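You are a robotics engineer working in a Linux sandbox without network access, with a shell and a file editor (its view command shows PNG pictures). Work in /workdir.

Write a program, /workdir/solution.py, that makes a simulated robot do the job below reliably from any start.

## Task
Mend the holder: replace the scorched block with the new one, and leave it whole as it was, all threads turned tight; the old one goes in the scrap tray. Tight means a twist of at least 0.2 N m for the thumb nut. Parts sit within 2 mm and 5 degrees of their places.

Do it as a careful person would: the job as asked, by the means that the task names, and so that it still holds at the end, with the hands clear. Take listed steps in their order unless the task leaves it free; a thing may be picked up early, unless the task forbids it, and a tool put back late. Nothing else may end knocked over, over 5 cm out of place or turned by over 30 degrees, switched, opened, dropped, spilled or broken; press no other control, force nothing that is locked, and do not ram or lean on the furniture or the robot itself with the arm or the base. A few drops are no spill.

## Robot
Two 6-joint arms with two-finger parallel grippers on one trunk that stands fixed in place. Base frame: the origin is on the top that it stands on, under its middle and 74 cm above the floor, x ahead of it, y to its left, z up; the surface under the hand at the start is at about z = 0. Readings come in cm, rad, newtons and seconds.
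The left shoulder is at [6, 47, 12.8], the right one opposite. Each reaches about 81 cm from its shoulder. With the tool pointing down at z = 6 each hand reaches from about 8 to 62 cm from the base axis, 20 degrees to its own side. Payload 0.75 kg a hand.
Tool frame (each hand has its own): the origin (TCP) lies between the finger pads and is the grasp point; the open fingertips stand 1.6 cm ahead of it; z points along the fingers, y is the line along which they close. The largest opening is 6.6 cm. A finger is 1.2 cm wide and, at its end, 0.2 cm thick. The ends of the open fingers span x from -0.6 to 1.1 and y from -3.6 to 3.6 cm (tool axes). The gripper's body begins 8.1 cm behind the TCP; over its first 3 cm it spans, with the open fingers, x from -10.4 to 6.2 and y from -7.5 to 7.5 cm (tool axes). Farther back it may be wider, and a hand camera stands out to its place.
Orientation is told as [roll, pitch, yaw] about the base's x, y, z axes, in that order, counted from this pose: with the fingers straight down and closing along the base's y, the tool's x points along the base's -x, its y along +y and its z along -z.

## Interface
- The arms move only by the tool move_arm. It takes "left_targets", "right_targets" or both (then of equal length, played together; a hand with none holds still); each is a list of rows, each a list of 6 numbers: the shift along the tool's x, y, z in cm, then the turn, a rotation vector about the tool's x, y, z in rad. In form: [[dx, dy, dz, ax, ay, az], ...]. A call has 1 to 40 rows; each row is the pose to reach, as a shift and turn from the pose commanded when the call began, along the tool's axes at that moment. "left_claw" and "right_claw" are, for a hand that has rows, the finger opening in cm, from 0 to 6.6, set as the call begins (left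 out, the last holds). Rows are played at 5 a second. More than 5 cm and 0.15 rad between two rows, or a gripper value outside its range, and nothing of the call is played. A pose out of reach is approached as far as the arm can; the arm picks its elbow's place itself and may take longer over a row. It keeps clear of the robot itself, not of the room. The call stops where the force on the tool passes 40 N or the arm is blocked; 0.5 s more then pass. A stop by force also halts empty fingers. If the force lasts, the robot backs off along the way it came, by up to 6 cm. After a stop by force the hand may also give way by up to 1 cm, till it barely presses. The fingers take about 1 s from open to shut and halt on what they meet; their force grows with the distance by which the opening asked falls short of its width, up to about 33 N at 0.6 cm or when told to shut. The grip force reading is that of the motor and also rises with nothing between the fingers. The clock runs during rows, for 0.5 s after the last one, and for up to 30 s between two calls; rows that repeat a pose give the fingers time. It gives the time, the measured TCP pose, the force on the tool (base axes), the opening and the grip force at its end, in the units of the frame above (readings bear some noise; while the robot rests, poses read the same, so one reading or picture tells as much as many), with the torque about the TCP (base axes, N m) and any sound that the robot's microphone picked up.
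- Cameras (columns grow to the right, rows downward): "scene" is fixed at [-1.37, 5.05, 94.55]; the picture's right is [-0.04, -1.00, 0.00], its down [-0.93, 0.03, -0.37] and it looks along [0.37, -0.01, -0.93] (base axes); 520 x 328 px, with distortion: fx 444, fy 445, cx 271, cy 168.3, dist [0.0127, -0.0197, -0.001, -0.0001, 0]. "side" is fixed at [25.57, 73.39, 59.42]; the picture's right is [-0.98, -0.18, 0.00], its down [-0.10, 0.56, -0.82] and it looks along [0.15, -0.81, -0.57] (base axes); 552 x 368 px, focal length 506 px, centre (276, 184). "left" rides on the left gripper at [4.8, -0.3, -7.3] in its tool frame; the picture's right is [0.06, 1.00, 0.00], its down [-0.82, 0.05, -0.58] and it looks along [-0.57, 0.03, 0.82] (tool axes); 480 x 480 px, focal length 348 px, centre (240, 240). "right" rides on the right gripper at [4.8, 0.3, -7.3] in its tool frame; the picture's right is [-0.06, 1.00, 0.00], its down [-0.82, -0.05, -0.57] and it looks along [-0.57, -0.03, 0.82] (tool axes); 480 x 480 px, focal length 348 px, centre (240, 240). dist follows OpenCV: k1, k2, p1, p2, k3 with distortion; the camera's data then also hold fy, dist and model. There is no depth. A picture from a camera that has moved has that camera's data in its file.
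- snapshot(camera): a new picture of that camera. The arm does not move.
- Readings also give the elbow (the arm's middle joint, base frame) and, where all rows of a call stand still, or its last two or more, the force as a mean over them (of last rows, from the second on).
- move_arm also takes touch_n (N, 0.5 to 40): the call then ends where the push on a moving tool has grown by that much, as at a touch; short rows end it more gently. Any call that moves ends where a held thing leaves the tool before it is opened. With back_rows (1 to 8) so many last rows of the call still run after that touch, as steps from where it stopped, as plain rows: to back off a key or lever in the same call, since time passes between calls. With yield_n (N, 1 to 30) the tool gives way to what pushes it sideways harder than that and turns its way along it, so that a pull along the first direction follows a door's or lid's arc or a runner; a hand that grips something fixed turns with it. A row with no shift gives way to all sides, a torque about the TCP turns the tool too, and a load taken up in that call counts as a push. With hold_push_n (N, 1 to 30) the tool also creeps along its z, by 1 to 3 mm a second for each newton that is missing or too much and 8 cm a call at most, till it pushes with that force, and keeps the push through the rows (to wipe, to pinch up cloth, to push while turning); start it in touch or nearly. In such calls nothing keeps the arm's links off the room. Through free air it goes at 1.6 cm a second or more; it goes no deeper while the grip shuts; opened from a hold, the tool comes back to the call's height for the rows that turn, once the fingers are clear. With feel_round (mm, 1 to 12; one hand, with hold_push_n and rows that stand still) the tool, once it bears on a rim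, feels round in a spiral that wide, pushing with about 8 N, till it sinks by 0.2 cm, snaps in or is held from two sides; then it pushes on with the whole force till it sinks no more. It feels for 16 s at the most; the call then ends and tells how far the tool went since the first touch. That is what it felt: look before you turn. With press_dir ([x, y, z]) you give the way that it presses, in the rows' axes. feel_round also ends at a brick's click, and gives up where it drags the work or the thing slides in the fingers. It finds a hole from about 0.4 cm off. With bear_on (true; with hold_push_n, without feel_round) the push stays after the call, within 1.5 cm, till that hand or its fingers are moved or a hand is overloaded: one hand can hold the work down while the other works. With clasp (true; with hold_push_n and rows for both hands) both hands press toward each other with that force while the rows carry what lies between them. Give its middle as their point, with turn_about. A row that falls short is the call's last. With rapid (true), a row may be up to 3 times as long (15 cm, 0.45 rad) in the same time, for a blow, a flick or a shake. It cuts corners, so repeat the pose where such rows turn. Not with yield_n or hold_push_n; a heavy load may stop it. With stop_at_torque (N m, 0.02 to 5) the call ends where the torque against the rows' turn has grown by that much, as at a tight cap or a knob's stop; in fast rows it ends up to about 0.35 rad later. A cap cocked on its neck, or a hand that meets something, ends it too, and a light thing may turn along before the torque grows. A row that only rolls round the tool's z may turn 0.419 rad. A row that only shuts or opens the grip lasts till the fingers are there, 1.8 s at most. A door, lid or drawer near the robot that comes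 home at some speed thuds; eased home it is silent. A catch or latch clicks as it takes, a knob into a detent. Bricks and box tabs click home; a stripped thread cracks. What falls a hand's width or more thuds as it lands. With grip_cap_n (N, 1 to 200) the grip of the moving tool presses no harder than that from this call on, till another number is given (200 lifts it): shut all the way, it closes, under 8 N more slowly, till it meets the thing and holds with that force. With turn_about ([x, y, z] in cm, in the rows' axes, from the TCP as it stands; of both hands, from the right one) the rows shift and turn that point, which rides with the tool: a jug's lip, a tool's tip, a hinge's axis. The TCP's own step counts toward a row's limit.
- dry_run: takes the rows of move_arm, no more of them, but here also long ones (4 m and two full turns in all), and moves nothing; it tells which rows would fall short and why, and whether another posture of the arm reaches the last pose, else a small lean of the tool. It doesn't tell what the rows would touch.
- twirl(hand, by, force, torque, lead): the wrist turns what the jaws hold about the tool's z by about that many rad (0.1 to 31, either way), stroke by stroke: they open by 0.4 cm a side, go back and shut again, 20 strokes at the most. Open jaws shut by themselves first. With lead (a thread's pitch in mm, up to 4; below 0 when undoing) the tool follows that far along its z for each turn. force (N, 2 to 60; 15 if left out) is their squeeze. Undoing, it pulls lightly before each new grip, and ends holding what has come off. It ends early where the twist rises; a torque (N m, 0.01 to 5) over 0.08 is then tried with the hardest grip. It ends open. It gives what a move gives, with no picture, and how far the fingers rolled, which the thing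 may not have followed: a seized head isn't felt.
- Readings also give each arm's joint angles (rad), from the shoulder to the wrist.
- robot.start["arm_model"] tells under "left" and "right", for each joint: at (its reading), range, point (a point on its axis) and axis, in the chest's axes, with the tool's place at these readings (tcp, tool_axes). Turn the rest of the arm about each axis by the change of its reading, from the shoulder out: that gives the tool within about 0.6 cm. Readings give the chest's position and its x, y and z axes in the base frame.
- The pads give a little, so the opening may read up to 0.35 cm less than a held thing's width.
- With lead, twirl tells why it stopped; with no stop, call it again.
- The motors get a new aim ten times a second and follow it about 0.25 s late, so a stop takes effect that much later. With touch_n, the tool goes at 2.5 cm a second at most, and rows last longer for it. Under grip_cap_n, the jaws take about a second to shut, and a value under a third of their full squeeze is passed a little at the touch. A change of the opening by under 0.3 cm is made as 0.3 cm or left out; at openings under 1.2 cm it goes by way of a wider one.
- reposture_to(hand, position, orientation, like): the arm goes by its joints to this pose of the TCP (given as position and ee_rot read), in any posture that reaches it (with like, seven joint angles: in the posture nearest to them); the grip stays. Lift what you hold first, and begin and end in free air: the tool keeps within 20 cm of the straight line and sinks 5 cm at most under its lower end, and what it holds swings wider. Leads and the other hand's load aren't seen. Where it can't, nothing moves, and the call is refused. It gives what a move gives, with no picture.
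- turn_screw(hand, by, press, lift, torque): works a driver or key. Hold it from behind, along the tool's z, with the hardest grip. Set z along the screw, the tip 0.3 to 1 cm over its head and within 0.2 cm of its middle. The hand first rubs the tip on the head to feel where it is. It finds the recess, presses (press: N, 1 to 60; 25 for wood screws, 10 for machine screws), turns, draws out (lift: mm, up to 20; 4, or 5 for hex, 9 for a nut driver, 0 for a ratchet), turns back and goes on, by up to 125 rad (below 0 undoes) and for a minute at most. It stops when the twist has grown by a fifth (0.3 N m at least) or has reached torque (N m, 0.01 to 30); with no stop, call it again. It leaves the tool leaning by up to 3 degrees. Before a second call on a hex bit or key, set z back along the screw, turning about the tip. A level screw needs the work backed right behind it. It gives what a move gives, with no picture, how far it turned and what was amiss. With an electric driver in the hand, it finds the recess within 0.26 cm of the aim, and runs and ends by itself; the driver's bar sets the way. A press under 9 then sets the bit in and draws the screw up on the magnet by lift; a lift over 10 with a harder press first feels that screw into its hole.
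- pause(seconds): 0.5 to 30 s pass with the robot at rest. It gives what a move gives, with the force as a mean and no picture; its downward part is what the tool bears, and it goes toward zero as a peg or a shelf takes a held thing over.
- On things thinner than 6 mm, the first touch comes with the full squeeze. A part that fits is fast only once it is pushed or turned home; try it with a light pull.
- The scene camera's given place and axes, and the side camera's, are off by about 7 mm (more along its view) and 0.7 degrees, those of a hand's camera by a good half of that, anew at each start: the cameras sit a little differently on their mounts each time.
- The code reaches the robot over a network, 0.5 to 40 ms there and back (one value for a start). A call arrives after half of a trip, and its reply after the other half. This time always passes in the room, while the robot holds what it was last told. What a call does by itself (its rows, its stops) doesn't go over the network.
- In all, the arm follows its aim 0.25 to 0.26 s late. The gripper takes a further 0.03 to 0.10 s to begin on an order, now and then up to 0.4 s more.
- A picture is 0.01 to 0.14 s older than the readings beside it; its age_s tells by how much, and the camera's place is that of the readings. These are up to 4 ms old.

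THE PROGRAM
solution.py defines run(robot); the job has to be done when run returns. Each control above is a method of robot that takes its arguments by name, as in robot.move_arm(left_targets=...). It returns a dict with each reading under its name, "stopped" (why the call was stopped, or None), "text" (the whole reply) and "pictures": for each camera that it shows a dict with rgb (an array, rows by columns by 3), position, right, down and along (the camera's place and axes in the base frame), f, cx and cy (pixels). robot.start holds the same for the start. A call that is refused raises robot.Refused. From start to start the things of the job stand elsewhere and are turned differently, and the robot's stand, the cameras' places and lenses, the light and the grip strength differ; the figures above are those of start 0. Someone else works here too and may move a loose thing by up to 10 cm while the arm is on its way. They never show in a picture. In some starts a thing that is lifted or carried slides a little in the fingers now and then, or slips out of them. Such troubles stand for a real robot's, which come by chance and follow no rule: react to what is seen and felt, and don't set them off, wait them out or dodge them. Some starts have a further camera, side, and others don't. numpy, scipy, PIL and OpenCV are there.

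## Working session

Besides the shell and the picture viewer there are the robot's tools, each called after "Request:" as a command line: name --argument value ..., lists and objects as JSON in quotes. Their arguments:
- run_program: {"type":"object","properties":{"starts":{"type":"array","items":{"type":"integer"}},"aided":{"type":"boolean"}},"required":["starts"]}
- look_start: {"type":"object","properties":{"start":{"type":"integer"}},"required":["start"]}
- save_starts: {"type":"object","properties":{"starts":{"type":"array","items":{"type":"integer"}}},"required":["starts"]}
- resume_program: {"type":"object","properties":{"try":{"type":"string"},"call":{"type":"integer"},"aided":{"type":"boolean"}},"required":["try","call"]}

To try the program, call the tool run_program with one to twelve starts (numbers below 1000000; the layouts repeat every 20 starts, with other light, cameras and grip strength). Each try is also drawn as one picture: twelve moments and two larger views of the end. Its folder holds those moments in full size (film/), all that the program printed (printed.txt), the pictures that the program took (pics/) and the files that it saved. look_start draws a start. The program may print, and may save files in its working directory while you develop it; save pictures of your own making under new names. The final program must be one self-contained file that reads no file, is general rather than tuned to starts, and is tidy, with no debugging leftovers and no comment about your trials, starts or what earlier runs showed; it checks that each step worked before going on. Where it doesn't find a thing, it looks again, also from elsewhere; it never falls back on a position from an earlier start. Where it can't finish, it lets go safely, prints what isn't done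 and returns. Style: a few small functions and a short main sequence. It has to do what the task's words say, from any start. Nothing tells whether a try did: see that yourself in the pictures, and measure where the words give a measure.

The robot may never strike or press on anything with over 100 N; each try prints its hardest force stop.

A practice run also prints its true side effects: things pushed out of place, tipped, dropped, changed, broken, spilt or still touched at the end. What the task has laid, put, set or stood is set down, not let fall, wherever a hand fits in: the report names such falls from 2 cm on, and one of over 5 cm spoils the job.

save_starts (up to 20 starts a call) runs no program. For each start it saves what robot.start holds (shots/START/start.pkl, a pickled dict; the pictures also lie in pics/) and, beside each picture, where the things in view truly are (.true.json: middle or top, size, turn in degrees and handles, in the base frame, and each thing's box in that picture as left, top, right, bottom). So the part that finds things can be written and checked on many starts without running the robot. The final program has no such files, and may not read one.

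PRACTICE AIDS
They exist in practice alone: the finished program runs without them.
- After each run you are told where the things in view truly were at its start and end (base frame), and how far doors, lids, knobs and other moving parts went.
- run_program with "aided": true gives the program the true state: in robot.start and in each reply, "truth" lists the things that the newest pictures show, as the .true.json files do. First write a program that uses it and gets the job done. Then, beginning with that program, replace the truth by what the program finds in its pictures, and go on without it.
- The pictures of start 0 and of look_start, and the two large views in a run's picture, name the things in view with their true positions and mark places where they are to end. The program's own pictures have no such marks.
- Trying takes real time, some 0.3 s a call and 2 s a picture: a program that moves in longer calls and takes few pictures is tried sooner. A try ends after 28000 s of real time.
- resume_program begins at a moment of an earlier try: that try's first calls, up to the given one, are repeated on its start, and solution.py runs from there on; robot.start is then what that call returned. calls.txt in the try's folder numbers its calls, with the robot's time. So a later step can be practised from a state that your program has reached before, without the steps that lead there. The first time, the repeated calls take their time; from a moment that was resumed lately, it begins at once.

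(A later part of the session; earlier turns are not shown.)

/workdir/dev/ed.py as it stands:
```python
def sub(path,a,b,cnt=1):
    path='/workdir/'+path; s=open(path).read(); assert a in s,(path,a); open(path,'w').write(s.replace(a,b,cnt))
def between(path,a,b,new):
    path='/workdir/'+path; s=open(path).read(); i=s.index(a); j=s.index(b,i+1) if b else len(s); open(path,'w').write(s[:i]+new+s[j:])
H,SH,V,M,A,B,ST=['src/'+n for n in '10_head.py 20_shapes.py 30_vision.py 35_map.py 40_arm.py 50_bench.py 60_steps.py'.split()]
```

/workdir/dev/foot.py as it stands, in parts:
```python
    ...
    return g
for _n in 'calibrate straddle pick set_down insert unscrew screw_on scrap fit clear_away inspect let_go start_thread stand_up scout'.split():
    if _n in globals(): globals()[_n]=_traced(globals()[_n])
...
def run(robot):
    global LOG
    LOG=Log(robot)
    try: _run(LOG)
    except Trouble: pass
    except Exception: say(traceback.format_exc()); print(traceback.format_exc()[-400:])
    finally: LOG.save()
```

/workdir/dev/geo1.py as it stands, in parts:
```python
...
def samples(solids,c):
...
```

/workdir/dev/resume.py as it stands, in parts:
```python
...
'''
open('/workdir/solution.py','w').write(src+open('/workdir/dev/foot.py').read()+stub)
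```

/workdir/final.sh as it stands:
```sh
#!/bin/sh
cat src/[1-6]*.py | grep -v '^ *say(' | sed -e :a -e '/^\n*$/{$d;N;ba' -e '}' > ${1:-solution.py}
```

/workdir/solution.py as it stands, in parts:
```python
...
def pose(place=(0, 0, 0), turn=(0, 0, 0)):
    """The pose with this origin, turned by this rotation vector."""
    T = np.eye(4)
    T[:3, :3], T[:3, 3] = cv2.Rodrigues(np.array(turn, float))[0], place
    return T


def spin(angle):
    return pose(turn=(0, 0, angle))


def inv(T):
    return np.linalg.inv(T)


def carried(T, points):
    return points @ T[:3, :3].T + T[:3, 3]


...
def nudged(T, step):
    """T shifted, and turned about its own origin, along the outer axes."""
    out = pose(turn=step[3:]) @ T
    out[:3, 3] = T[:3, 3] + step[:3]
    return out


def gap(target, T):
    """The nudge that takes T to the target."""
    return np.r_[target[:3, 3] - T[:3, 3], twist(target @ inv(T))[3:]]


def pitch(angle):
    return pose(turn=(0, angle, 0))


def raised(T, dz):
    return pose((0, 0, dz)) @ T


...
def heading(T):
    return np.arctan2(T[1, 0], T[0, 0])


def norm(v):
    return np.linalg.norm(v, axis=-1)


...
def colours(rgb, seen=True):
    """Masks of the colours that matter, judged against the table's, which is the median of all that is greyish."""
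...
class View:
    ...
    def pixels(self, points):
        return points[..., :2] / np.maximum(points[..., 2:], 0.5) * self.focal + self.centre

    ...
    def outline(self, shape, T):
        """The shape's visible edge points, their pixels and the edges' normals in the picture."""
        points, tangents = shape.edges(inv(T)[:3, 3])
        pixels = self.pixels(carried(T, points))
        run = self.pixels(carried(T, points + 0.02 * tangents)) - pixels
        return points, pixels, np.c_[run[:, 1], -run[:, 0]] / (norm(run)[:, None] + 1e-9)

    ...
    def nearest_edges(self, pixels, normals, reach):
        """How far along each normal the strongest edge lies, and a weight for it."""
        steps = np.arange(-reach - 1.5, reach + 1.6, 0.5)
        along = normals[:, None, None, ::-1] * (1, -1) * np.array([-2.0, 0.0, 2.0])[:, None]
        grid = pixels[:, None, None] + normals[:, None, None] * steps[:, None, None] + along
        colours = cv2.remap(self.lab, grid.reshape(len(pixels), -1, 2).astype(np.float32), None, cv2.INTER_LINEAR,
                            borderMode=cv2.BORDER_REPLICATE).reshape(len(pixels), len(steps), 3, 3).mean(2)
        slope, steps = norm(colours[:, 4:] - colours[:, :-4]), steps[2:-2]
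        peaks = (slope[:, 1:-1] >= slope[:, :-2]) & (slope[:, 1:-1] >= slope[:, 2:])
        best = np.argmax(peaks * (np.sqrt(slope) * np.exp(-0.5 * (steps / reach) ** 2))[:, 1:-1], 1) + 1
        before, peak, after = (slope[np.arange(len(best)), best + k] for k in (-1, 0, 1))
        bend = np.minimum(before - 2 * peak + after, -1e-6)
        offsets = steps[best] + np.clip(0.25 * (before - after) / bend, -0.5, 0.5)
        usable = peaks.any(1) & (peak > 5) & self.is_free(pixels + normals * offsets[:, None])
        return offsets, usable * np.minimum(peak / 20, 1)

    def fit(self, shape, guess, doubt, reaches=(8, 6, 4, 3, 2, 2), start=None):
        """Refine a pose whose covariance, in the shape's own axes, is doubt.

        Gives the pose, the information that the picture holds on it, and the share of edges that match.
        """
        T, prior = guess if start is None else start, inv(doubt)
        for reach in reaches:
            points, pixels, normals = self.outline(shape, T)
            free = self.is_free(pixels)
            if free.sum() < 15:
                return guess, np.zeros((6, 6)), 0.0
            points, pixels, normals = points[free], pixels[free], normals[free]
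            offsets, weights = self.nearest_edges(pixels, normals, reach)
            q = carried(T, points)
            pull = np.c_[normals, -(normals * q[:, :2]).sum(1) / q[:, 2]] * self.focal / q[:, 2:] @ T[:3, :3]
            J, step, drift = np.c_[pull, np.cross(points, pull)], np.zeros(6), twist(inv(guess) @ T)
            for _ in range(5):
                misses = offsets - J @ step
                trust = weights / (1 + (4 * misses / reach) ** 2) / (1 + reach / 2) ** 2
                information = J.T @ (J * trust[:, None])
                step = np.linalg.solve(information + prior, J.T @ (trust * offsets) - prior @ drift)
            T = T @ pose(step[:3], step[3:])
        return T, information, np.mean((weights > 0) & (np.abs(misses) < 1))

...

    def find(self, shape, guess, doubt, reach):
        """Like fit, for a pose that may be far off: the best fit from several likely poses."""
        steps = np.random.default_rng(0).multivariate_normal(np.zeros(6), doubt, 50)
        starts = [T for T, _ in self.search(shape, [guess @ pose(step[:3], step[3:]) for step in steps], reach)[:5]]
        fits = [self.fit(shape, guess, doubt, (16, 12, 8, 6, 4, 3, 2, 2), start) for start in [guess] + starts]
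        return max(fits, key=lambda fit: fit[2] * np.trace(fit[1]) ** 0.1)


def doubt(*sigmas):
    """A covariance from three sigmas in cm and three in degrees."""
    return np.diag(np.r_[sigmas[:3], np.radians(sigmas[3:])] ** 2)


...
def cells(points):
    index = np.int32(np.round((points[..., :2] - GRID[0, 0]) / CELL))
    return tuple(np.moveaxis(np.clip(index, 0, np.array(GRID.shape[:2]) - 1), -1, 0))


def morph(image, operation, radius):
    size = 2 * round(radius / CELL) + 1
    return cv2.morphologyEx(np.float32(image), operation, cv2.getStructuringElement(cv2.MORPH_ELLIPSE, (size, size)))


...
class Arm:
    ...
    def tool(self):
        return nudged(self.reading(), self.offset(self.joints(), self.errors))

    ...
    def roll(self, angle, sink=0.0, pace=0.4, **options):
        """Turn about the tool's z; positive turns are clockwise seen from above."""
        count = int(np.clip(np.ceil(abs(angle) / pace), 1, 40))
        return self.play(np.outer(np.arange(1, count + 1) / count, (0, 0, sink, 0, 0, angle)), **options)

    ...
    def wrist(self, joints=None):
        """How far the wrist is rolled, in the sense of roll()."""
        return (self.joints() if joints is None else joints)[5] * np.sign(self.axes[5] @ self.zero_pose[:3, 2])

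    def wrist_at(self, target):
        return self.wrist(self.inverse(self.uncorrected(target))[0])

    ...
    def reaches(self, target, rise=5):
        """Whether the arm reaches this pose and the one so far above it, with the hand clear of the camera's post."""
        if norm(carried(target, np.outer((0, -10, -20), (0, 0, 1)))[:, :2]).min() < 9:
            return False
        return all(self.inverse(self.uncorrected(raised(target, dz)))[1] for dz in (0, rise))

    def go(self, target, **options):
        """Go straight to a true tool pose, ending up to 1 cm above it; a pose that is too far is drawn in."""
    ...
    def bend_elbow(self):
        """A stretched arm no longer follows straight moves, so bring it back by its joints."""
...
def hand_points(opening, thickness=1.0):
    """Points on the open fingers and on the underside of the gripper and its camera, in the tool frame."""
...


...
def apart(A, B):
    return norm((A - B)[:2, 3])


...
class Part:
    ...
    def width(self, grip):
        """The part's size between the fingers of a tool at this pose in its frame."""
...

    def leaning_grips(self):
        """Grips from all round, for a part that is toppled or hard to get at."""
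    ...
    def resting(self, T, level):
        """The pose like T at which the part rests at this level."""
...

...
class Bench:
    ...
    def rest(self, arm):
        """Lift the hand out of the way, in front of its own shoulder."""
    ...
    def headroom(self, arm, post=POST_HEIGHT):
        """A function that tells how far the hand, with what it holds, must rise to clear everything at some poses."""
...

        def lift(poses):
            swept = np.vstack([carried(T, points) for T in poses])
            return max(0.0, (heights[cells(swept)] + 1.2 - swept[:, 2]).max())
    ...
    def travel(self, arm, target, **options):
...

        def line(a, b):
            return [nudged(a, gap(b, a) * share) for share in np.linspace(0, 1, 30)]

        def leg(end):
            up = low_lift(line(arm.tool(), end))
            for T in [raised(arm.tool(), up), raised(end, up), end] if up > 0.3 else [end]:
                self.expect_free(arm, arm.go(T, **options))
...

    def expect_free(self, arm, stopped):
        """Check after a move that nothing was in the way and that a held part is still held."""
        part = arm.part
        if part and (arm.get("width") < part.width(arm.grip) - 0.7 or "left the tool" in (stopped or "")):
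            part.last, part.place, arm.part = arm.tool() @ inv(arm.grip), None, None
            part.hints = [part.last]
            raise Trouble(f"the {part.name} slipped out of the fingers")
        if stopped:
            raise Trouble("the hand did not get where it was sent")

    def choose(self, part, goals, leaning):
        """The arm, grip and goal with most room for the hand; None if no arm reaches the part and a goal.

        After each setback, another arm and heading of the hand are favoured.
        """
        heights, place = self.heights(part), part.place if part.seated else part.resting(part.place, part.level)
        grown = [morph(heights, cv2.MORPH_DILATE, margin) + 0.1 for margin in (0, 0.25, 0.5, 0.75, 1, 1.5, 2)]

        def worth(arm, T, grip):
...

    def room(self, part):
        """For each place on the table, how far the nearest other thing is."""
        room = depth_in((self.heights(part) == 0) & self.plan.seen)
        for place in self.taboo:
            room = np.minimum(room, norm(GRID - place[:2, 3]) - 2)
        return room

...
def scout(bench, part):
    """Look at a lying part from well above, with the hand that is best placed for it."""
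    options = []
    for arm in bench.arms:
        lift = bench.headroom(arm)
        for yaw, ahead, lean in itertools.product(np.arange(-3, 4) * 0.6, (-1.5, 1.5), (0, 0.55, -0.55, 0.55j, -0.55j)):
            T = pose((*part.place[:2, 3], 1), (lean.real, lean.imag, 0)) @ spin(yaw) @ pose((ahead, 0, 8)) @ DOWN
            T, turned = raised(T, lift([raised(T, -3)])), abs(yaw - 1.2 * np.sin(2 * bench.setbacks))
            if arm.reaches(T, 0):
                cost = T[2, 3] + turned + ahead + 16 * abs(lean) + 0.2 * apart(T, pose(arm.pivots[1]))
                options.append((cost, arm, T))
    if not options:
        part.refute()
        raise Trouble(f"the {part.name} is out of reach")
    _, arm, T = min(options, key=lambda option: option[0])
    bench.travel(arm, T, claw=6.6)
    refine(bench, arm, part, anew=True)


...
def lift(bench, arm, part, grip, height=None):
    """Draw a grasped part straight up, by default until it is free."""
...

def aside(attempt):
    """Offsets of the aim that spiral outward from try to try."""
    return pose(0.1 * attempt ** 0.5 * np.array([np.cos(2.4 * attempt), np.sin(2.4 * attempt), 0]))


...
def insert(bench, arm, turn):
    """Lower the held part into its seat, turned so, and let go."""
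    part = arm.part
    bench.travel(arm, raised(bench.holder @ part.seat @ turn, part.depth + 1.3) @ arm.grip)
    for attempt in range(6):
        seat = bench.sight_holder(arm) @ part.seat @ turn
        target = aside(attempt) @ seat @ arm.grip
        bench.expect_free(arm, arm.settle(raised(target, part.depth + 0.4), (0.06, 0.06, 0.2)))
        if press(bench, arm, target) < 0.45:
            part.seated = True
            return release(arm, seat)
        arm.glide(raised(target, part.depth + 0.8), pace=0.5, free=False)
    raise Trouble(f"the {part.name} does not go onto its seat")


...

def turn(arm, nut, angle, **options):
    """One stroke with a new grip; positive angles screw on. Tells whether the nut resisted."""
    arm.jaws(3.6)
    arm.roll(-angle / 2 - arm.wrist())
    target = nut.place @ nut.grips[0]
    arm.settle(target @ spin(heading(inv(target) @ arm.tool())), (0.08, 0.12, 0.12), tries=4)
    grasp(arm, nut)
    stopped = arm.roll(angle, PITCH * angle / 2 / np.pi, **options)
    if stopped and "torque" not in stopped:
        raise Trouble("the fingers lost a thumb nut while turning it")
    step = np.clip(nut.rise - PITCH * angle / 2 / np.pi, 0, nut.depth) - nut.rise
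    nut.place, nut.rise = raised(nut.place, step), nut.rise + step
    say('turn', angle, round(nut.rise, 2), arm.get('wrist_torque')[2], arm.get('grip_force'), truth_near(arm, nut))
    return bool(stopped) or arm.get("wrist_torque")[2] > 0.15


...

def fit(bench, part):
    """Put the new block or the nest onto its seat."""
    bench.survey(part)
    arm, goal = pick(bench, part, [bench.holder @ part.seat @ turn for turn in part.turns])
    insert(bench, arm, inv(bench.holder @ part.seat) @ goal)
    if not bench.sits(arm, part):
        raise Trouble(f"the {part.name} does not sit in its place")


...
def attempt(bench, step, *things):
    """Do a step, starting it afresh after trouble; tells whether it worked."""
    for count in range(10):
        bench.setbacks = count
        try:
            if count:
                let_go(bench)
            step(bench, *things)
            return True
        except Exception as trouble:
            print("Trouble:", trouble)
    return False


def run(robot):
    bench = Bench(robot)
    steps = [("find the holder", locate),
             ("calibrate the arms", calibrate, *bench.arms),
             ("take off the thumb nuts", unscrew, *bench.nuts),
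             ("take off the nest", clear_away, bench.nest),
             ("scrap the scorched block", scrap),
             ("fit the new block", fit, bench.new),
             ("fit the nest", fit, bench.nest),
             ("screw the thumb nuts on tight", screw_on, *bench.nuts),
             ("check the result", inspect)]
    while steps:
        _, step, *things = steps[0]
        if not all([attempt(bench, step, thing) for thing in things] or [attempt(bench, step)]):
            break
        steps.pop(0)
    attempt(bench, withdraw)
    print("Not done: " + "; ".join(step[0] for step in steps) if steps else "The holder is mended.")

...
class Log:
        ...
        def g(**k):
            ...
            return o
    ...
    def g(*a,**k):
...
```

```bash
cd /workdir && cat > tmp/shadow.py <<'E'
import ast,sys
t=ast.parse(open('solution.py').read())
top={n.name for n in t.body if isinstance(n,(ast.FunctionDef,ast.ClassDef))}
used={n.id for n in ast.walk(t) if isinstance(n,ast.Name) and isinstance(n.ctx,ast.Load)}|{n.attr for n in ast.walk(t) if isinstance(n,ast.Attribute) and isinstance(n.ctx,ast.Load)}
out={}
for f in ast.walk(t):
    if isinstance(f,ast.FunctionDef):
        if f.name not in used and not f.name.startswith('__') and f.name!='run': print('unused def',f.name)
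        names={n.id for n in ast.walk(f) if isinstance(n,ast.Name) and isinstance(n.ctx,ast.Store)}|{a.arg for a in ast.walk(f) if isinstance(a,ast.arg)}|{g.name for g in ast.walk(f) if isinstance(g,ast.FunctionDef) and g is not f}
        loads={n.id for n in ast.walk(f) if isinstance(n,ast.Name) and isinstance(n.ctx,ast.Load)}
        for n in names&top: out.setdefault(n,[]).append(f.name)
        for n in names-loads-{'_','self'}: print('unused local',f.name,n)
        if f.end_lineno-f.lineno>26: print('long',f.name,f.end_lineno-f.lineno+1)
for n in ast.walk(t):
    if isinstance(n,ast.Attribute) and isinstance(n.ctx,ast.Store) and n.attr not in used: print('unused attr',n.attr)
for n in t.body:
    if isinstance(n,ast.Assign):
        for x in ast.walk(n.targets[0]):
            if isinstance(x,ast.Name) and x.id not in used: print('unused const',x.id)
print(out)
E
./final.sh && python3 tmp/shadow.py
```

```text
unused local edges eye
long travel 38
long choose 35
{'turn': ['pose', 'aligned', 'insert', 'start_thread', 'scrap', 'fit', 'forward', '__init__', 'leaning_grips', 'laid', 'free_spot'], 'lift': ['scout', 'headroom', 'travel'], 'attempt': ['aside', 'insert', 'start_thread'], 'run': ['outline'], 'colours': ['nearest_edges'], 'doubt': ['fit', 'find'], 'fit': ['find', 'sight', 'look']}
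```

```bash
cd /workdir && python3 - <<'E'
import sys,re; sys.path.insert(0,'dev')
from ed import *
def rx(path,pat,rep):
    p='/workdir/'+path; s=open(p).read(); t,n=re.subn(pat,rep,s); assert n,(path,pat); open(p,'w').write(t)
sub(H,'def pitch(angle):','''def line(a, b):
    """Poses along the straight way from a to b."""
    return [nudged(a, gap(b, a) * share) for share in np.linspace(0, 1, 30)]


def pitch(angle):''')
between(B,'        def lift(poses):','    def expect_free(','''        def climb(poses):
            swept = np.vstack([carried(T, points) for T in poses])
            return max(0.0, (heights[cells(swept)] + 1.2 - swept[:, 2]).max())
        return climb

    def way_point(self, arm, target, wind):
        """Where the wrist can turn by so much on the way to a pose, clear of all things and of the post."""
        climb, low_climb, start = self.headroom(arm), self.headroom(arm, post=0), arm.tool()
        rolls = [spin(angle) for angle in np.linspace(0, wind, 16)]

        def cost(via):
            turning = [via @ roll for roll in rolls]
            height = via[2, 3] + climb(turning) + climb(line(start, via) + line(turning[-1], target))
            return height + 0.6 * apart(via, start)

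        inward = (arm.pivots[1] + (19, 0, 0) - start[:3, 3]) * (1, 1, 0)
        vias = [pose(inward * share) @ start for share in np.linspace(0, 1, 9)]
        return min((raised(T, low_climb([T @ roll for roll in rolls])) for T in vias), key=cost)

    def hop(self, arm, end, **options):
        """Go straight to a pose, or up and over what lies between."""
        up = self.headroom(arm, post=0)(line(arm.tool(), end))
        for T in [raised(arm.tool(), up), raised(end, up), end] if up > 0.3 else [end]:
            self.expect_free(arm, arm.go(T, **options))

    def travel(self, arm, target, **options):
        """Go to a pose, with the other arm out of the way. A held part is kept low for as long as can be."""
        for other in self.arms:
            if other is not arm and abs(target[1, 3]) < 40:
                self.rest(other)
        arm.bend_elbow()
        wind = np.clip(arm.wrist_at(target), -2.2, 2.2) - arm.wrist()
        wind *= abs(wind) > 1
        via = self.way_point(arm, target, wind)
        if apart(via, arm.tool()) > 0.3 or wind and (via - arm.tool())[2, 3] > 0.3:
            self.hop(arm, via, **options)
        if wind:
            self.expect_free(arm, arm.roll(wind))
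        if arm.part:
            low, high = sorted([arm.tool(), target], key=lambda T: T[2, 3])
            climb, across = self.headroom(arm), gap(high, low) * (1, 1, 0, 1, 1, 1)
            level = [nudged(raised(low, 0.5), across * share) for share in np.linspace(0, 0.8, 17)]
            clear = list(itertools.takewhile(lambda T: climb([T]) < 0.3, level))[:-2]
            if clear and apart(clear[-1], low) > 5:
                self.hop(arm, clear[-1], **options)
        self.hop(arm, target, **options)

''')
between(B,'    def choose(self','    def room(self','''    def grip_judge(self, part):
        """A function that rates a grip on the part at a pose by the room for the hand; below 0 it will not do."""
        heights = self.heights(part)
        grown = [morph(heights, cv2.MORPH_DILATE, margin) + 0.1 for margin in (0, 0.25, 0.5, 0.75, 1, 1.5, 2)]

        def worth(arm, T, grip, most_lean=41):
            if (T @ grip)[2, 2] > -np.cos(np.radians(most_lean)):
                return -1
            full, thin = (carried(T @ grip, hand_points(part.width(grip) + 1, thickness)) for thickness in (1, 0.3))
            room = sum((layer[cells(full)] < full[:, 2]).all() for layer in grown)
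            room = room or 0.2 * (grown[0][cells(thin)] < thin[:, 2]).all()
            return np.sqrt(room) if room and arm.reaches(T @ grip) else -1
        return worth

    def effort(self, arm, start, end):
        """The cost of a carry between two tool poses. After each setback, another arm and heading are favoured."""
        winding = np.abs(np.diff([arm.wrist(), arm.wrist_at(start), arm.wrist_at(end)])).sum()
        change = np.cos(heading(start) - 2.4 * self.setbacks) + arm.outward * (-1) ** self.setbacks
        return 0.05 * winding + 0.02 * norm(end[:3, 3] - arm.pivots[1]) + 0.3 * start[2, 3] - 0.1 * self.setbacks * change

    def choose(self, part, goals, leaning):
        """The best arm, grip and goal; None if no arm reaches the part and a goal."""
        place = part.place if part.seated else part.resting(part.place, part.level)
        worth, grips, options = self.grip_judge(part), part.leaning_grips() if leaning else part.grips, []

        def dead_end(T):
            """Whether the part would lie on its side, with no room to take it from its top."""
            return abs(T[2, 2]) < 0.3 and all(worth(arm, T, grip) < 0 for arm in self.arms for grip in grips
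                                              if -grip[2, 2] > T[2, 2] + 0.55)

        goals = [(goal, dead_end(goal)) for goal in goals] or [(place, False)]
        for arm, grip in itertools.product(self.arms, grips):
            first = worth(arm, place, grip)
            for goal, dead in goals if first > 0 else ():
                last = worth(arm, goal, grip, 55 if part is self.nest else 41)
                if last > 0:
                    score = first + last - 4 * dead - self.effort(arm, place @ grip, goal @ grip)
                    options.append((score, arm, grip, goal))
        return max(options, key=lambda option: option[0])[1:] if options else None

''')
sub(B,'''        return 0.05 * winding + 0.02 * norm(end[:3, 3] - arm.pivots[1]) + 0.3 * start[2, 3] - 0.1 * self.setbacks * change
''','''        stretch = norm(end[:3, 3] - arm.pivots[1])
        return 0.05 * winding + 0.02 * stretch + 0.3 * start[2, 3] - 0.1 * self.setbacks * change
''')
sub(ST,'lift = bench.headroom(arm)','climb = bench.headroom(arm)'); sub(ST,'raised(T, lift([raised(T, -3)]))','raised(T, climb([raised(T, -3)]))')
sub(ST,'def turn(arm, nut, angle','def stroke(arm, nut, angle'); rx(ST,r'\bturn\(arm, nut','stroke(arm, nut')
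sub(ST,'"""One stroke with a new grip; positive angles screw on.','"""Turn a nut with a new grip; positive angles screw on.')
sub(ST,'def aside(attempt):','def aside(count):'); sub(ST,'0.1 * attempt ** 0.5 * np.array([np.cos(2.4 * attempt), np.sin(2.4 * attempt), 0])','0.1 * count ** 0.5 * np.array([np.cos(2.4 * count), np.sin(2.4 * count), 0])')
rx(ST,r'for attempt in range','for count in range'); rx(ST,r'aside\(attempt\)','aside(count)')
sub(ST,'def fit(bench, part):','def install(bench, part):'); rx(ST,r'", fit, bench','", install, bench')
sub(V,'        run = self.pixels(','        way = self.pixels('); sub(V,'np.c_[run[:, 1], -run[:, 0]] / (norm(run)','np.c_[way[:, 1], -way[:, 0]] / (norm(way)')
sub(V,'        colours = cv2.remap(','        samples = cv2.remap('); sub(V,'norm(colours[:, 4:] - colours[:, :-4])','norm(samples[:, 4:] - samples[:, :-4])')
sub(V,'def fit(self, shape, guess, doubt, ','def fit(self, shape, guess, covariance, '); sub(V,'"""Refine a pose whose covariance, in the shape\'s own axes, is doubt.','"""Refine a pose that has this covariance in the shape\'s own axes.')
sub(V,'inv(doubt)','inv(covariance)'); sub(V,'def find(self, shape, guess, doubt, reach)','def find(self, shape, guess, covariance, reach)')
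sub(V,'np.zeros(6), doubt, 50','np.zeros(6), covariance, 50'); sub(V,'self.fit(shape, guess, doubt, (16','self.fit(shape, guess, covariance, (16')
sub('dev/foot.py','scrap fit clear_away','scrap install clear_away')
E
./final.sh && python3 tmp/shadow.py; awk 'length>120' solution.py; python3 -c "import solution"; grep -n "say\|truth\|open(" solution.py; wc -l solution.py
```

```text
unused local edges eye
{}
1541 solution.py
```

```bash
cd /workdir && ./final.sh && wc -l solution.py && python3 -c "import solution; print('ok')" && ls
```

```text
1541 solution.py
ok
dev
final.sh
final_v6.py
final_v7.py
mk.sh
pics
runs
shots
solution.py
src
src_v1
src_v2
src_v3
src_v4
src_v5
src_v6
src_v7
start0
tmp
view
```

Request:
run_program --starts '[108]'

```text
start 108: the program ran to its end; ended at 773 s after 497 calls; force stops 0; side effects: none; picture: runs/043_start108/film.png
truly, at the start (base frame, cm): block middle [41.9, 16.9, 1.7], turned 93.0 degrees; connector nest middle [29.5, 10.0, 4.2], turned -90.0 degrees; thumb nut middle [29.5, 16.4, 4.6], turned -90.0 degrees; thumb nut middle [29.5, 3.6, 4.6], turned -90.0 degrees; scorched block middle [29.5, 10.0, 3.1], turned -90.0 degrees; scrap tray top [36.6, -11.1, 0.4], turned -85.0 degrees; scrap tray middle [36.6, -11.1, 1.4], turned -85.0 degrees; test holder leaflet middle [56.8, 17.0, 13.3], turned -88.0 degrees
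truly, at the end (base frame, cm): block middle [29.5, 10.0, 3.1], turned 90.0 degrees; connector nest middle [29.6, 10.0, 4.2], turned -90.0 degrees; thumb nut middle [29.5, 16.4, 4.6], turned 38.0 degrees; thumb nut middle [29.5, 3.6, 4.6], turned 42.0 degrees; scorched block middle [35.7, -10.9, 2.1], turned -85.0 degrees; scrap tray top [36.6, -11.1, 0.4], turned -85.0 degrees; parts bin middle [37.0, -47.0, 5.0], turned -92.0 degrees; parts bin middle [37.0, 66.0, 5.0], turned -88.0 degrees; scrap tray middle [36.6, -11.1, 1.4], turned -85.0 degrees; harness clip middle [63.9, -44.6, 1.2], turned -20.0 degrees
The holder is mended.
```

View /workdir/runs/043_start108/film.png

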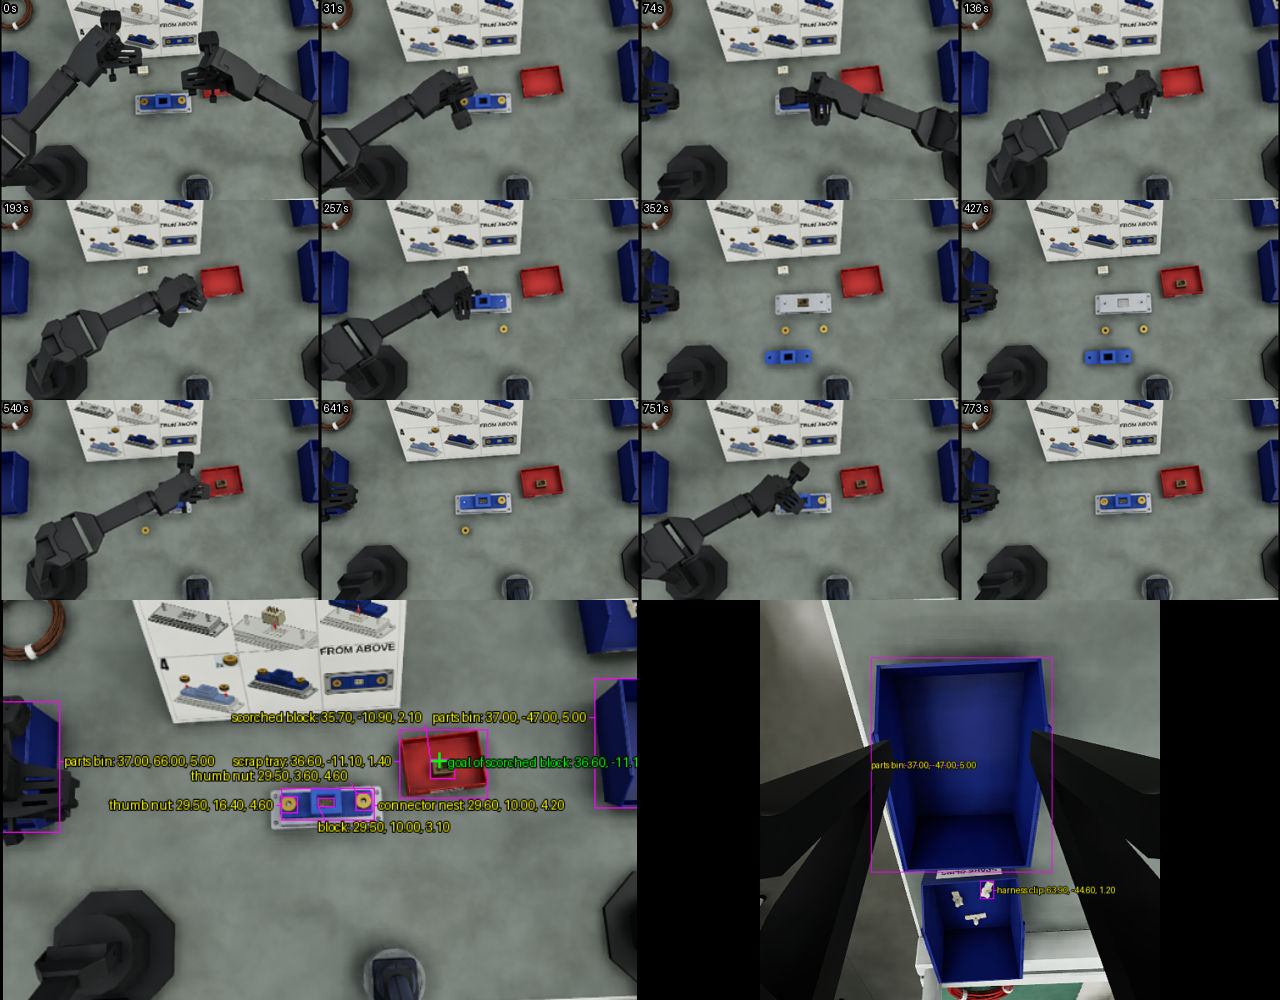

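```bash
cd /workdir && cat runs/043_start108/printed.txt; cp solution.py final_v8.py; rm -rf src_v8; cp -r src src_v8
```

```text
The holder is mended.
```

Request:
run_program --starts '[109,110,111,112,113,114,115,116,117,118,119,120]'

```text
start 109: the program ran to its end; ended at 822 s after 551 calls; force stops 0; side effects: none; picture: runs/044_start109/film.png
truly, at the start (base frame, cm): block middle [24.0, 18.3, 1.7], turned 81.0 degrees; connector nest middle [29.5, 10.0, 4.2], turned -90.0 degrees; thumb nut middle [29.5, 16.4, 4.6], turned -90.0 degrees; thumb nut middle [29.5, 3.6, 4.6], turned -90.0 degrees; scorched block middle [29.5, 10.0, 3.1], turned -90.0 degrees; scrap tray top [24.4, -16.3, 0.4], turned -123.0 degrees; scrap tray middle [24.4, -16.3, 1.4], turned -123.0 degrees; test holder leaflet middle [59.3, 15.1, 13.3], turned -78.0 degrees
truly, at the end (base frame, cm): block middle [29.5, 10.0, 3.1], turned 90.0 degrees; connector nest middle [29.5, 10.0, 4.2], turned -90.0 degrees; thumb nut middle [29.5, 16.4, 4.6], turned -25.0 degrees; thumb nut middle [29.5, 3.6, 4.6], turned 31.0 degrees; scorched block middle [24.7, -15.9, 2.1], turned -123.0 degrees; scrap tray top [24.4, -16.3, 0.4], turned -123.0 degrees; parts bin middle [37.0, -47.0, 5.0], turned -92.0 degrees; parts bin middle [37.0, 66.0, 5.0], turned -88.0 degrees; scrap tray middle [24.4, -16.3, 1.4], turned -123.0 degrees
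The holder is mended.

start 110: the program ran to its end; ended at 756 s after 486 calls; force stops 0; side effects: none; picture: runs/044_start110/film.png
truly, at the start (base frame, cm): block middle [22.3, 12.2, 1.7], turned -73.0 degrees; connector nest middle [24.5, 0.0, 4.2], turned -90.0 degrees; thumb nut middle [24.5, 6.4, 4.6], turned -90.0 degrees; thumb nut middle [24.5, -6.4, 4.6], turned -90.0 degrees; scorched block middle [24.5, 0.0, 3.1], turned -90.0 degrees; scrap tray top [21.8, -26.9, 0.4], turned -77.0 degrees; scrap tray middle [21.8, -26.9, 1.4], turned -77.0 degrees; test holder leaflet middle [55.9, 11.0, 13.3], turned -94.0 degrees
truly, at the end (base frame, cm): block middle [24.5, 0.0, 3.1], turned -90.0 degrees; connector nest middle [24.5, 0.0, 4.2], turned -90.0 degrees; thumb nut middle [24.5, 6.4, 4.6], turned 19.0 degrees; thumb nut middle [24.5, -6.4, 4.6], turned -179.0 degrees; scorched block middle [22.1, -26.8, 2.1], turned -77.0 degrees; scrap tray top [21.8, -26.9, 0.4], turned -77.0 degrees; parts bin middle [32.0, 56.0, 5.0], turned -88.0 degrees; parts bin middle [32.0, -57.0, 5.0], turned -92.0 degrees; scrap tray middle [21.8, -26.9, 1.4], turned -77.0 degrees; harness clip middle [58.9, -54.6, 1.2], turned -20.0 degrees
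The holder is mended.

start 111: the program ran to its end; ended at 780 s after 503 calls; force stops 0; side effects: none; picture: runs/044_start111/film.png
truly, at the start (base frame, cm): block middle [48.5, 21.0, 1.7], turned 173.0 degrees; connector nest middle [29.5, 0.0, 4.2], turned -90.0 degrees; thumb nut middle [29.5, 6.4, 4.6], turned -90.0 degrees; thumb nut middle [29.5, -6.4, 4.6], turned -90.0 degrees; scorched block middle [29.5, 0.0, 3.1], turned -90.0 degrees; scrap tray top [23.6, -22.8, 0.4], turned -125.0 degrees; test holder leaflet middle [55.5, -9.0, 13.3], turned -84.0 degrees; scrap tray middle [23.6, -22.8, 1.4], turned -125.0 degrees
truly, at the end (base frame, cm): block middle [29.5, 0.0, 3.1], turned 90.0 degrees; connector nest middle [29.5, 0.0, 4.2], turned -90.0 degrees; thumb nut middle [29.5, 6.4, 4.6], turned 39.0 degrees; thumb nut middle [29.5, -6.4, 4.6], turned 130.0 degrees; scorched block middle [22.7, -22.0, 2.1], turned -125.0 degrees; scrap tray top [23.6, -22.8, 0.4], turned -125.0 degrees; parts bin middle [37.0, 56.0, 5.0], turned -88.0 degrees; parts bin middle [37.0, -57.0, 5.0], turned -92.0 degrees; scrap tray middle [23.6, -22.8, 1.4], turned -125.0 degrees
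The holder is mended.

start 112: the program ran to its end; ended at 784 s after 509 calls; force stops 0; side effects: none; picture: runs/044_start112/film.png
truly, at the start (base frame, cm): block middle [37.3, 18.1, 1.7], turned 98.0 degrees; connector nest middle [29.5, 0.0, 4.2], turned -90.0 degrees; thumb nut middle [29.5, 6.4, 4.6], turned -90.0 degrees; thumb nut middle [29.5, -6.4, 4.6], turned -90.0 degrees; scorched block middle [29.5, 0.0, 3.1], turned -90.0 degrees; scrap tray top [27.3, -23.5, 0.4], turned -94.0 degrees; scrap tray middle [27.3, -23.5, 1.4], turned -94.0 degrees; test holder leaflet middle [60.6, -4.4, 13.3], turned -91.0 degrees; parts bin middle [37.0, -57.0, 5.0], turned -92.0 degrees
truly, at the end (base frame, cm): block middle [29.5, 0.0, 3.1], turned 90.0 degrees; connector nest middle [29.5, 0.1, 4.2], turned -90.0 degrees; thumb nut middle [29.5, 6.4, 4.6], turned 40.0 degrees; thumb nut middle [29.5, -6.4, 4.6], turned 160.0 degrees; scorched block middle [27.8, -23.2, 2.1], turned -93.0 degrees; scrap tray top [27.3, -23.5, 0.4], turned -94.0 degrees; parts bin middle [37.0, 56.0, 5.0], turned -88.0 degrees; parts bin middle [37.0, -57.0, 5.0], turned -92.0 degrees; scrap tray middle [27.3, -23.5, 1.4], turned -94.0 degrees
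Trouble: the thumb nut is not where it was
The holder is mended.

start 113: the program ran to its end; ended at 714 s after 452 calls; force stops 0; side effects: none; picture: runs/044_start113/film.png
truly, at the start (base frame, cm): block middle [16.9, 22.2, 1.7], turned -148.0 degrees; connector nest middle [24.5, 15.0, 4.2], turned -90.0 degrees; thumb nut middle [24.5, 21.4, 4.6], turned -90.0 degrees; thumb nut middle [24.5, 8.6, 4.6], turned -90.0 degrees; scrap tray top [28.8, -3.2, 0.4], turned -82.0 degrees; parts bin middle [32.0, -42.0, 5.0], turned -92.0 degrees; harness clip middle [58.9, -39.6, 1.2], turned -20.0 degrees; parts bin middle [61.0, -42.0, 5.0], turned -88.0 degrees; harness clip middle [61.1, -44.8, 1.2], turned 10.0 degrees; harness clip middle [67.0, -41.8, 1.2], turned -82.0 degrees; test holder leaflet middle [51.5, 20.8, 13.3], turned -78.0 degrees
truly, at the end (base frame, cm): block middle [24.5, 15.0, 3.1], turned -90.0 degrees; connector nest middle [24.5, 15.0, 4.2], turned -90.0 degrees; thumb nut middle [24.5, 21.4, 4.6], turned 48.0 degrees; thumb nut middle [24.5, 8.6, 4.6], turned 45.0 degrees; scorched block middle [28.8, -3.3, 2.1], turned -82.0 degrees; scrap tray top [28.8, -3.2, 0.4], turned -82.0 degrees; parts bin middle [32.0, -42.0, 5.0], turned -92.0 degrees; parts bin middle [32.0, 71.0, 5.0], turned -88.0 degrees; test holder leaflet middle [51.5, 20.8, 13.3], turned -78.0 degrees; harness clip middle [58.9, -39.6, 1.2], turned -20.0 degrees; harness clip middle [61.1, -44.8, 1.2], turned 10.0 degrees
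Trouble: the thumb nut is not where it was
The holder is mended.

start 114: the program ran to its end; ended at 827 s after 540 calls; force stops 0; side effects: none; picture: runs/044_start114/film.png
truly, at the start (base frame, cm): block middle [21.3, 13.3, 1.7], turned -80.0 degrees; connector nest middle [29.5, 10.0, 4.2], turned -90.0 degrees; thumb nut middle [29.5, 16.4, 4.6], turned -90.0 degrees; thumb nut middle [29.5, 3.6, 4.6], turned -90.0 degrees; scorched block middle [29.5, 10.0, 3.1], turned -90.0 degrees; scrap tray top [38.4, -10.7, 0.4], turned -105.0 degrees; scrap tray middle [38.4, -10.7, 1.4], turned -105.0 degrees; test holder leaflet middle [61.2, 21.4, 13.3], turned -92.0 degrees
truly, at the end (base frame, cm): block middle [29.5, 10.0, 3.1], turned -90.0 degrees; connector nest middle [29.5, 9.9, 4.2], turned -90.0 degrees; thumb nut middle [29.5, 16.4, 4.6], turned 33.0 degrees; thumb nut middle [29.5, 3.6, 4.6], turned 38.0 degrees; scorched block middle [38.3, -10.9, 2.1], turned -105.0 degrees; scrap tray top [38.4, -10.7, 0.4], turned -105.0 degrees; parts bin middle [37.0, -47.0, 5.0], turned -92.0 degrees; parts bin middle [37.0, 66.0, 5.0], turned -88.0 degrees
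Trouble: the fingers missed the nest
The holder is mended.

start 115: the program ran to its end; ended at 816 s after 544 calls; force stops 0; side effects: none; picture: runs/044_start115/film.png
truly, at the start (base frame, cm): block middle [32.8, 9.7, 1.7], turned -67.0 degrees; connector nest middle [24.5, 10.0, 4.2], turned -90.0 degrees; thumb nut middle [24.5, 16.4, 4.6], turned -90.0 degrees; thumb nut middle [24.5, 3.6, 4.6], turned -90.0 degrees; scorched block middle [24.5, 10.0, 3.1], turned -90.0 degrees; scrap tray top [21.7, -12.0, 0.4], turned -57.0 degrees; scrap tray middle [21.7, -12.0, 1.4], turned -57.0 degrees; test holder leaflet middle [52.9, 17.8, 13.3], turned -89.0 degrees; parts bin middle [32.0, 66.0, 5.0], turned -88.0 degrees
truly, at the end (base frame, cm): block middle [24.5, 10.0, 3.1], turned -90.0 degrees; connector nest middle [24.5, 9.9, 4.2], turned -90.0 degrees; thumb nut middle [24.5, 16.4, 4.6], turned -20.0 degrees; thumb nut middle [24.5, 3.6, 4.6], turned 42.0 degrees; scorched block middle [21.9, -11.4, 2.1], turned -57.0 degrees; scrap tray top [21.7, -12.0, 0.4], turned -57.0 degrees; parts bin middle [32.0, -47.0, 5.0], turned -92.0 degrees; parts bin middle [32.0, 66.0, 5.0], turned -88.0 degrees; harness clip middle [58.9, -44.6, 1.2], turned -20.0 degrees; parts bin middle [61.0, -47.0, 5.0], turned -88.0 degrees; harness clip middle [61.1, -49.8, 1.2], turned 10.0 degrees; test holder leaflet middle [52.9, 17.8, 13.3], turned -89.0 degrees; scrap tray middle [21.7, -12.0, 1.4], turned -57.0 degrees
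Trouble: the thumb nut is not where it was
The holder is mended.

start 116: the program ran to its end; ended at 631 s after 338 calls; force stops 0; side effects: none; picture: runs/044_start116/film.png
truly, at the start (base frame, cm): block middle [21.7, 13.7, 1.7], turned -128.0 degrees; connector nest middle [29.5, 0.0, 4.2], turned -90.0 degrees; thumb nut middle [29.5, 6.4, 4.6], turned -90.0 degrees; thumb nut middle [29.5, -6.4, 4.6], turned -90.0 degrees; scorched block middle [29.5, 0.0, 3.1], turned -90.0 degrees; scrap tray top [28.1, -24.5, 0.4], turned -117.0 degrees; scrap tray middle [28.1, -24.5, 1.4], turned -117.0 degrees; test holder leaflet middle [54.4, 4.2, 13.3], turned -93.0 degrees; parts bin middle [37.0, -57.0, 5.0], turned -92.0 degrees
truly, at the end (base frame, cm): block middle [21.2, 14.1, 1.7], turned -134.0 degrees; connector nest middle [20.7, 4.6, 2.2], turned -96.0 degrees; thumb nut middle [38.8, 6.0, 0.8], turned -169.0 degrees; thumb nut middle [19.8, -6.7, 0.8], turned -173.0 degrees; scorched block middle [27.2, -22.5, 2.1], turned -130.0 degrees; scrap tray top [28.1, -24.5, 0.4], turned -117.0 degrees; parts bin middle [37.0, 56.0, 5.0], turned -88.0 degrees; parts bin middle [37.0, -57.0, 5.0], turned -92.0 degrees; scrap tray middle [28.1, -24.5, 1.4], turned -117.0 degrees
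Trouble: the nest does not show in the fingers
While setting down: the nest slipped out of the fingers
Trouble: the scorched block slipped out of the fingers
Trouble: the new block is out of reach
Trouble: the new block is out of reach
Trouble: the new block is out of reach
Trouble: the new block is out of reach
Trouble: the new block is out of reach
Trouble: the new block is out of reach
Trouble: the new block is out of reach
Trouble: the new block is out of reach
Trouble: the new block is out of reach
Trouble: the new block is out of reach
Not done: fit the new block; fit the nest; screw the thumb nuts on tight; check the result

start 117: the program ran to its end; ended at 826 s after 542 calls; force stops 0; side effects: none; picture: runs/044_start117/film.png
truly, at the start (base frame, cm): block middle [18.5, 2.8, 1.7], turned -38.0 degrees; connector nest middle [24.5, 10.0, 4.2], turned -90.0 degrees; thumb nut middle [24.5, 16.4, 4.6], turned -90.0 degrees; thumb nut middle [24.5, 3.6, 4.6], turned -90.0 degrees; scorched block middle [24.5, 10.0, 3.1], turned -90.0 degrees; scrap tray top [27.2, -10.9, 0.4], turned -76.0 degrees; scrap tray middle [27.2, -10.9, 1.4], turned -76.0 degrees; test holder leaflet middle [53.1, 14.6, 13.3], turned -100.0 degrees
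truly, at the end (base frame, cm): block middle [24.5, 10.0, 3.1], turned -90.0 degrees; connector nest middle [24.5, 9.9, 4.2], turned -90.0 degrees; thumb nut middle [24.5, 16.4, 4.6], turned -4.0 degrees; thumb nut middle [24.5, 3.6, 4.6], turned 38.0 degrees; scorched block middle [27.4, -10.5, 2.1], turned -75.0 degrees; scrap tray top [27.2, -10.9, 0.4], turned -76.0 degrees; parts bin middle [32.0, -47.0, 5.0], turned -92.0 degrees; parts bin middle [32.0, 66.0, 5.0], turned -88.0 degrees; harness clip middle [58.9, -44.6, 1.2], turned -20.0 degrees; parts bin middle [61.0, -47.0, 5.0], turned -88.0 degrees; harness clip middle [61.1, -49.8, 1.2], turned 10.0 degrees; test holder leaflet middle [53.1, 14.6, 13.3], turned -100.0 degrees; scrap tray middle [27.2, -10.9, 1.4], turned -76.0 degrees
Trouble: the scorched block has turned
The holder is mended.

start 118: the program ran to its end; ended at 778 s after 499 calls; force stops 0; side effects: none; picture: runs/044_start118/film.png
truly, at the start (base frame, cm): block middle [32.5, 1.4, 1.7], turned 97.0 degrees; connector nest middle [24.5, 0.0, 4.2], turned -90.0 degrees; thumb nut middle [24.5, 6.4, 4.6], turned -90.0 degrees; thumb nut middle [24.5, -6.4, 4.6], turned -90.0 degrees; scorched block middle [24.5, 0.0, 3.1], turned -90.0 degrees; scrap tray top [22.9, -23.8, 0.4], turned -98.0 degrees; test holder leaflet middle [51.8, 7.5, 13.3], turned -108.0 degrees; scrap tray middle [22.9, -23.8, 1.4], turned -98.0 degrees
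truly, at the end (base frame, cm): block middle [24.5, 0.0, 3.1], turned 90.0 degrees; connector nest middle [24.5, -0.1, 4.2], turned -90.0 degrees; thumb nut middle [24.5, 6.4, 4.6], turned 35.0 degrees; thumb nut middle [24.5, -6.4, 4.6], turned -142.0 degrees; scorched block middle [23.0, -23.4, 2.1], turned -98.0 degrees; scrap tray top [22.9, -23.8, 0.4], turned -98.0 degrees; parts bin middle [32.0, 56.0, 5.0], turned -88.0 degrees; parts bin middle [32.0, -57.0, 5.0], turned -92.0 degrees; scrap tray middle [22.9, -23.8, 1.4], turned -98.0 degrees; harness clip middle [58.9, -54.6, 1.2], turned -20.0 degrees; parts bin middle [61.0, -57.0, 5.0], turned -88.0 degrees; harness clip middle [61.1, -59.8, 1.2], turned 10.0 degrees
The holder is mended.

start 119: the program ran to its end; ended at 779 s after 486 calls; force stops 0; side effects: none; picture: runs/044_start119/film.png
truly, at the start (base frame, cm): block middle [12.6, 3.3, 1.7], turned 36.0 degrees; connector nest middle [24.5, 0.0, 4.2], turned -90.0 degrees; thumb nut middle [24.5, 6.4, 4.6], turned -90.0 degrees; thumb nut middle [24.5, -6.4, 4.6], turned -90.0 degrees; scorched block middle [24.5, 0.0, 3.1], turned -90.0 degrees; scrap tray top [22.0, -24.1, 0.4], turned -97.0 degrees; test holder leaflet middle [55.0, 10.5, 13.3], turned -75.0 degrees; scrap tray middle [22.0, -24.1, 1.4], turned -97.0 degrees
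truly, at the end (base frame, cm): block middle [24.5, 0.0, 3.1], turned 90.0 degrees; connector nest middle [24.5, 0.0, 4.2], turned -90.0 degrees; thumb nut middle [24.5, 6.4, 4.6], turned 46.0 degrees; thumb nut middle [24.5, -6.4, 4.6], turned 173.0 degrees; scorched block middle [21.2, -23.8, 2.1], turned -97.0 degrees; scrap tray top [22.0, -24.1, 0.4], turned -97.0 degrees; parts bin middle [32.0, -57.0, 5.0], turned -92.0 degrees; scrap tray middle [22.0, -24.1, 1.4], turned -97.0 degrees; harness clip middle [58.9, -54.6, 1.2], turned -20.0 degrees; parts bin middle [61.0, -57.0, 5.0], turned -88.0 degrees; harness clip middle [61.1, -59.8, 1.2], turned 10.0 degrees
The holder is mended.

start 120: the program ran to its end; ended at 822 s after 522 calls; force stops 0; side effects: none; picture: runs/044_start120/film.png
truly, at the start (base frame, cm): block middle [38.4, 3.7, 1.7], turned -133.0 degrees; connector nest middle [29.5, 10.0, 4.2], turned -90.0 degrees; thumb nut middle [29.5, 16.4, 4.6], turned -90.0 degrees; thumb nut middle [29.5, 3.6, 4.6], turned -90.0 degrees; scorched block middle [29.5, 10.0, 3.1], turned -90.0 degrees; scrap tray top [32.6, -14.4, 0.4], turned -105.0 degrees; scrap tray middle [32.6, -14.4, 1.4], turned -105.0 degrees; test holder leaflet middle [63.0, 9.6, 13.3], turned -101.0 degrees
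truly, at the end (base frame, cm): block middle [29.5, 10.0, 3.1], turned -90.0 degrees; connector nest middle [29.6, 10.0, 4.2], turned -90.0 degrees; thumb nut middle [29.5, 16.4, 4.6], turned 39.0 degrees; thumb nut middle [29.5, 3.6, 4.6], turned 122.0 degrees; scorched block middle [31.7, -13.9, 2.1], turned -105.0 degrees; scrap tray top [32.6, -14.4, 0.4], turned -105.0 degrees; parts bin middle [37.0, -47.0, 5.0], turned -92.0 degrees; parts bin middle [37.0, 66.0, 5.0], turned -88.0 degrees; scrap tray middle [32.6, -14.4, 1.4], turned -105.0 degrees; harness clip middle [63.9, -44.6, 1.2], turned -20.0 degrees
Trouble: the thumb nut is not where it was
The holder is mended.
```

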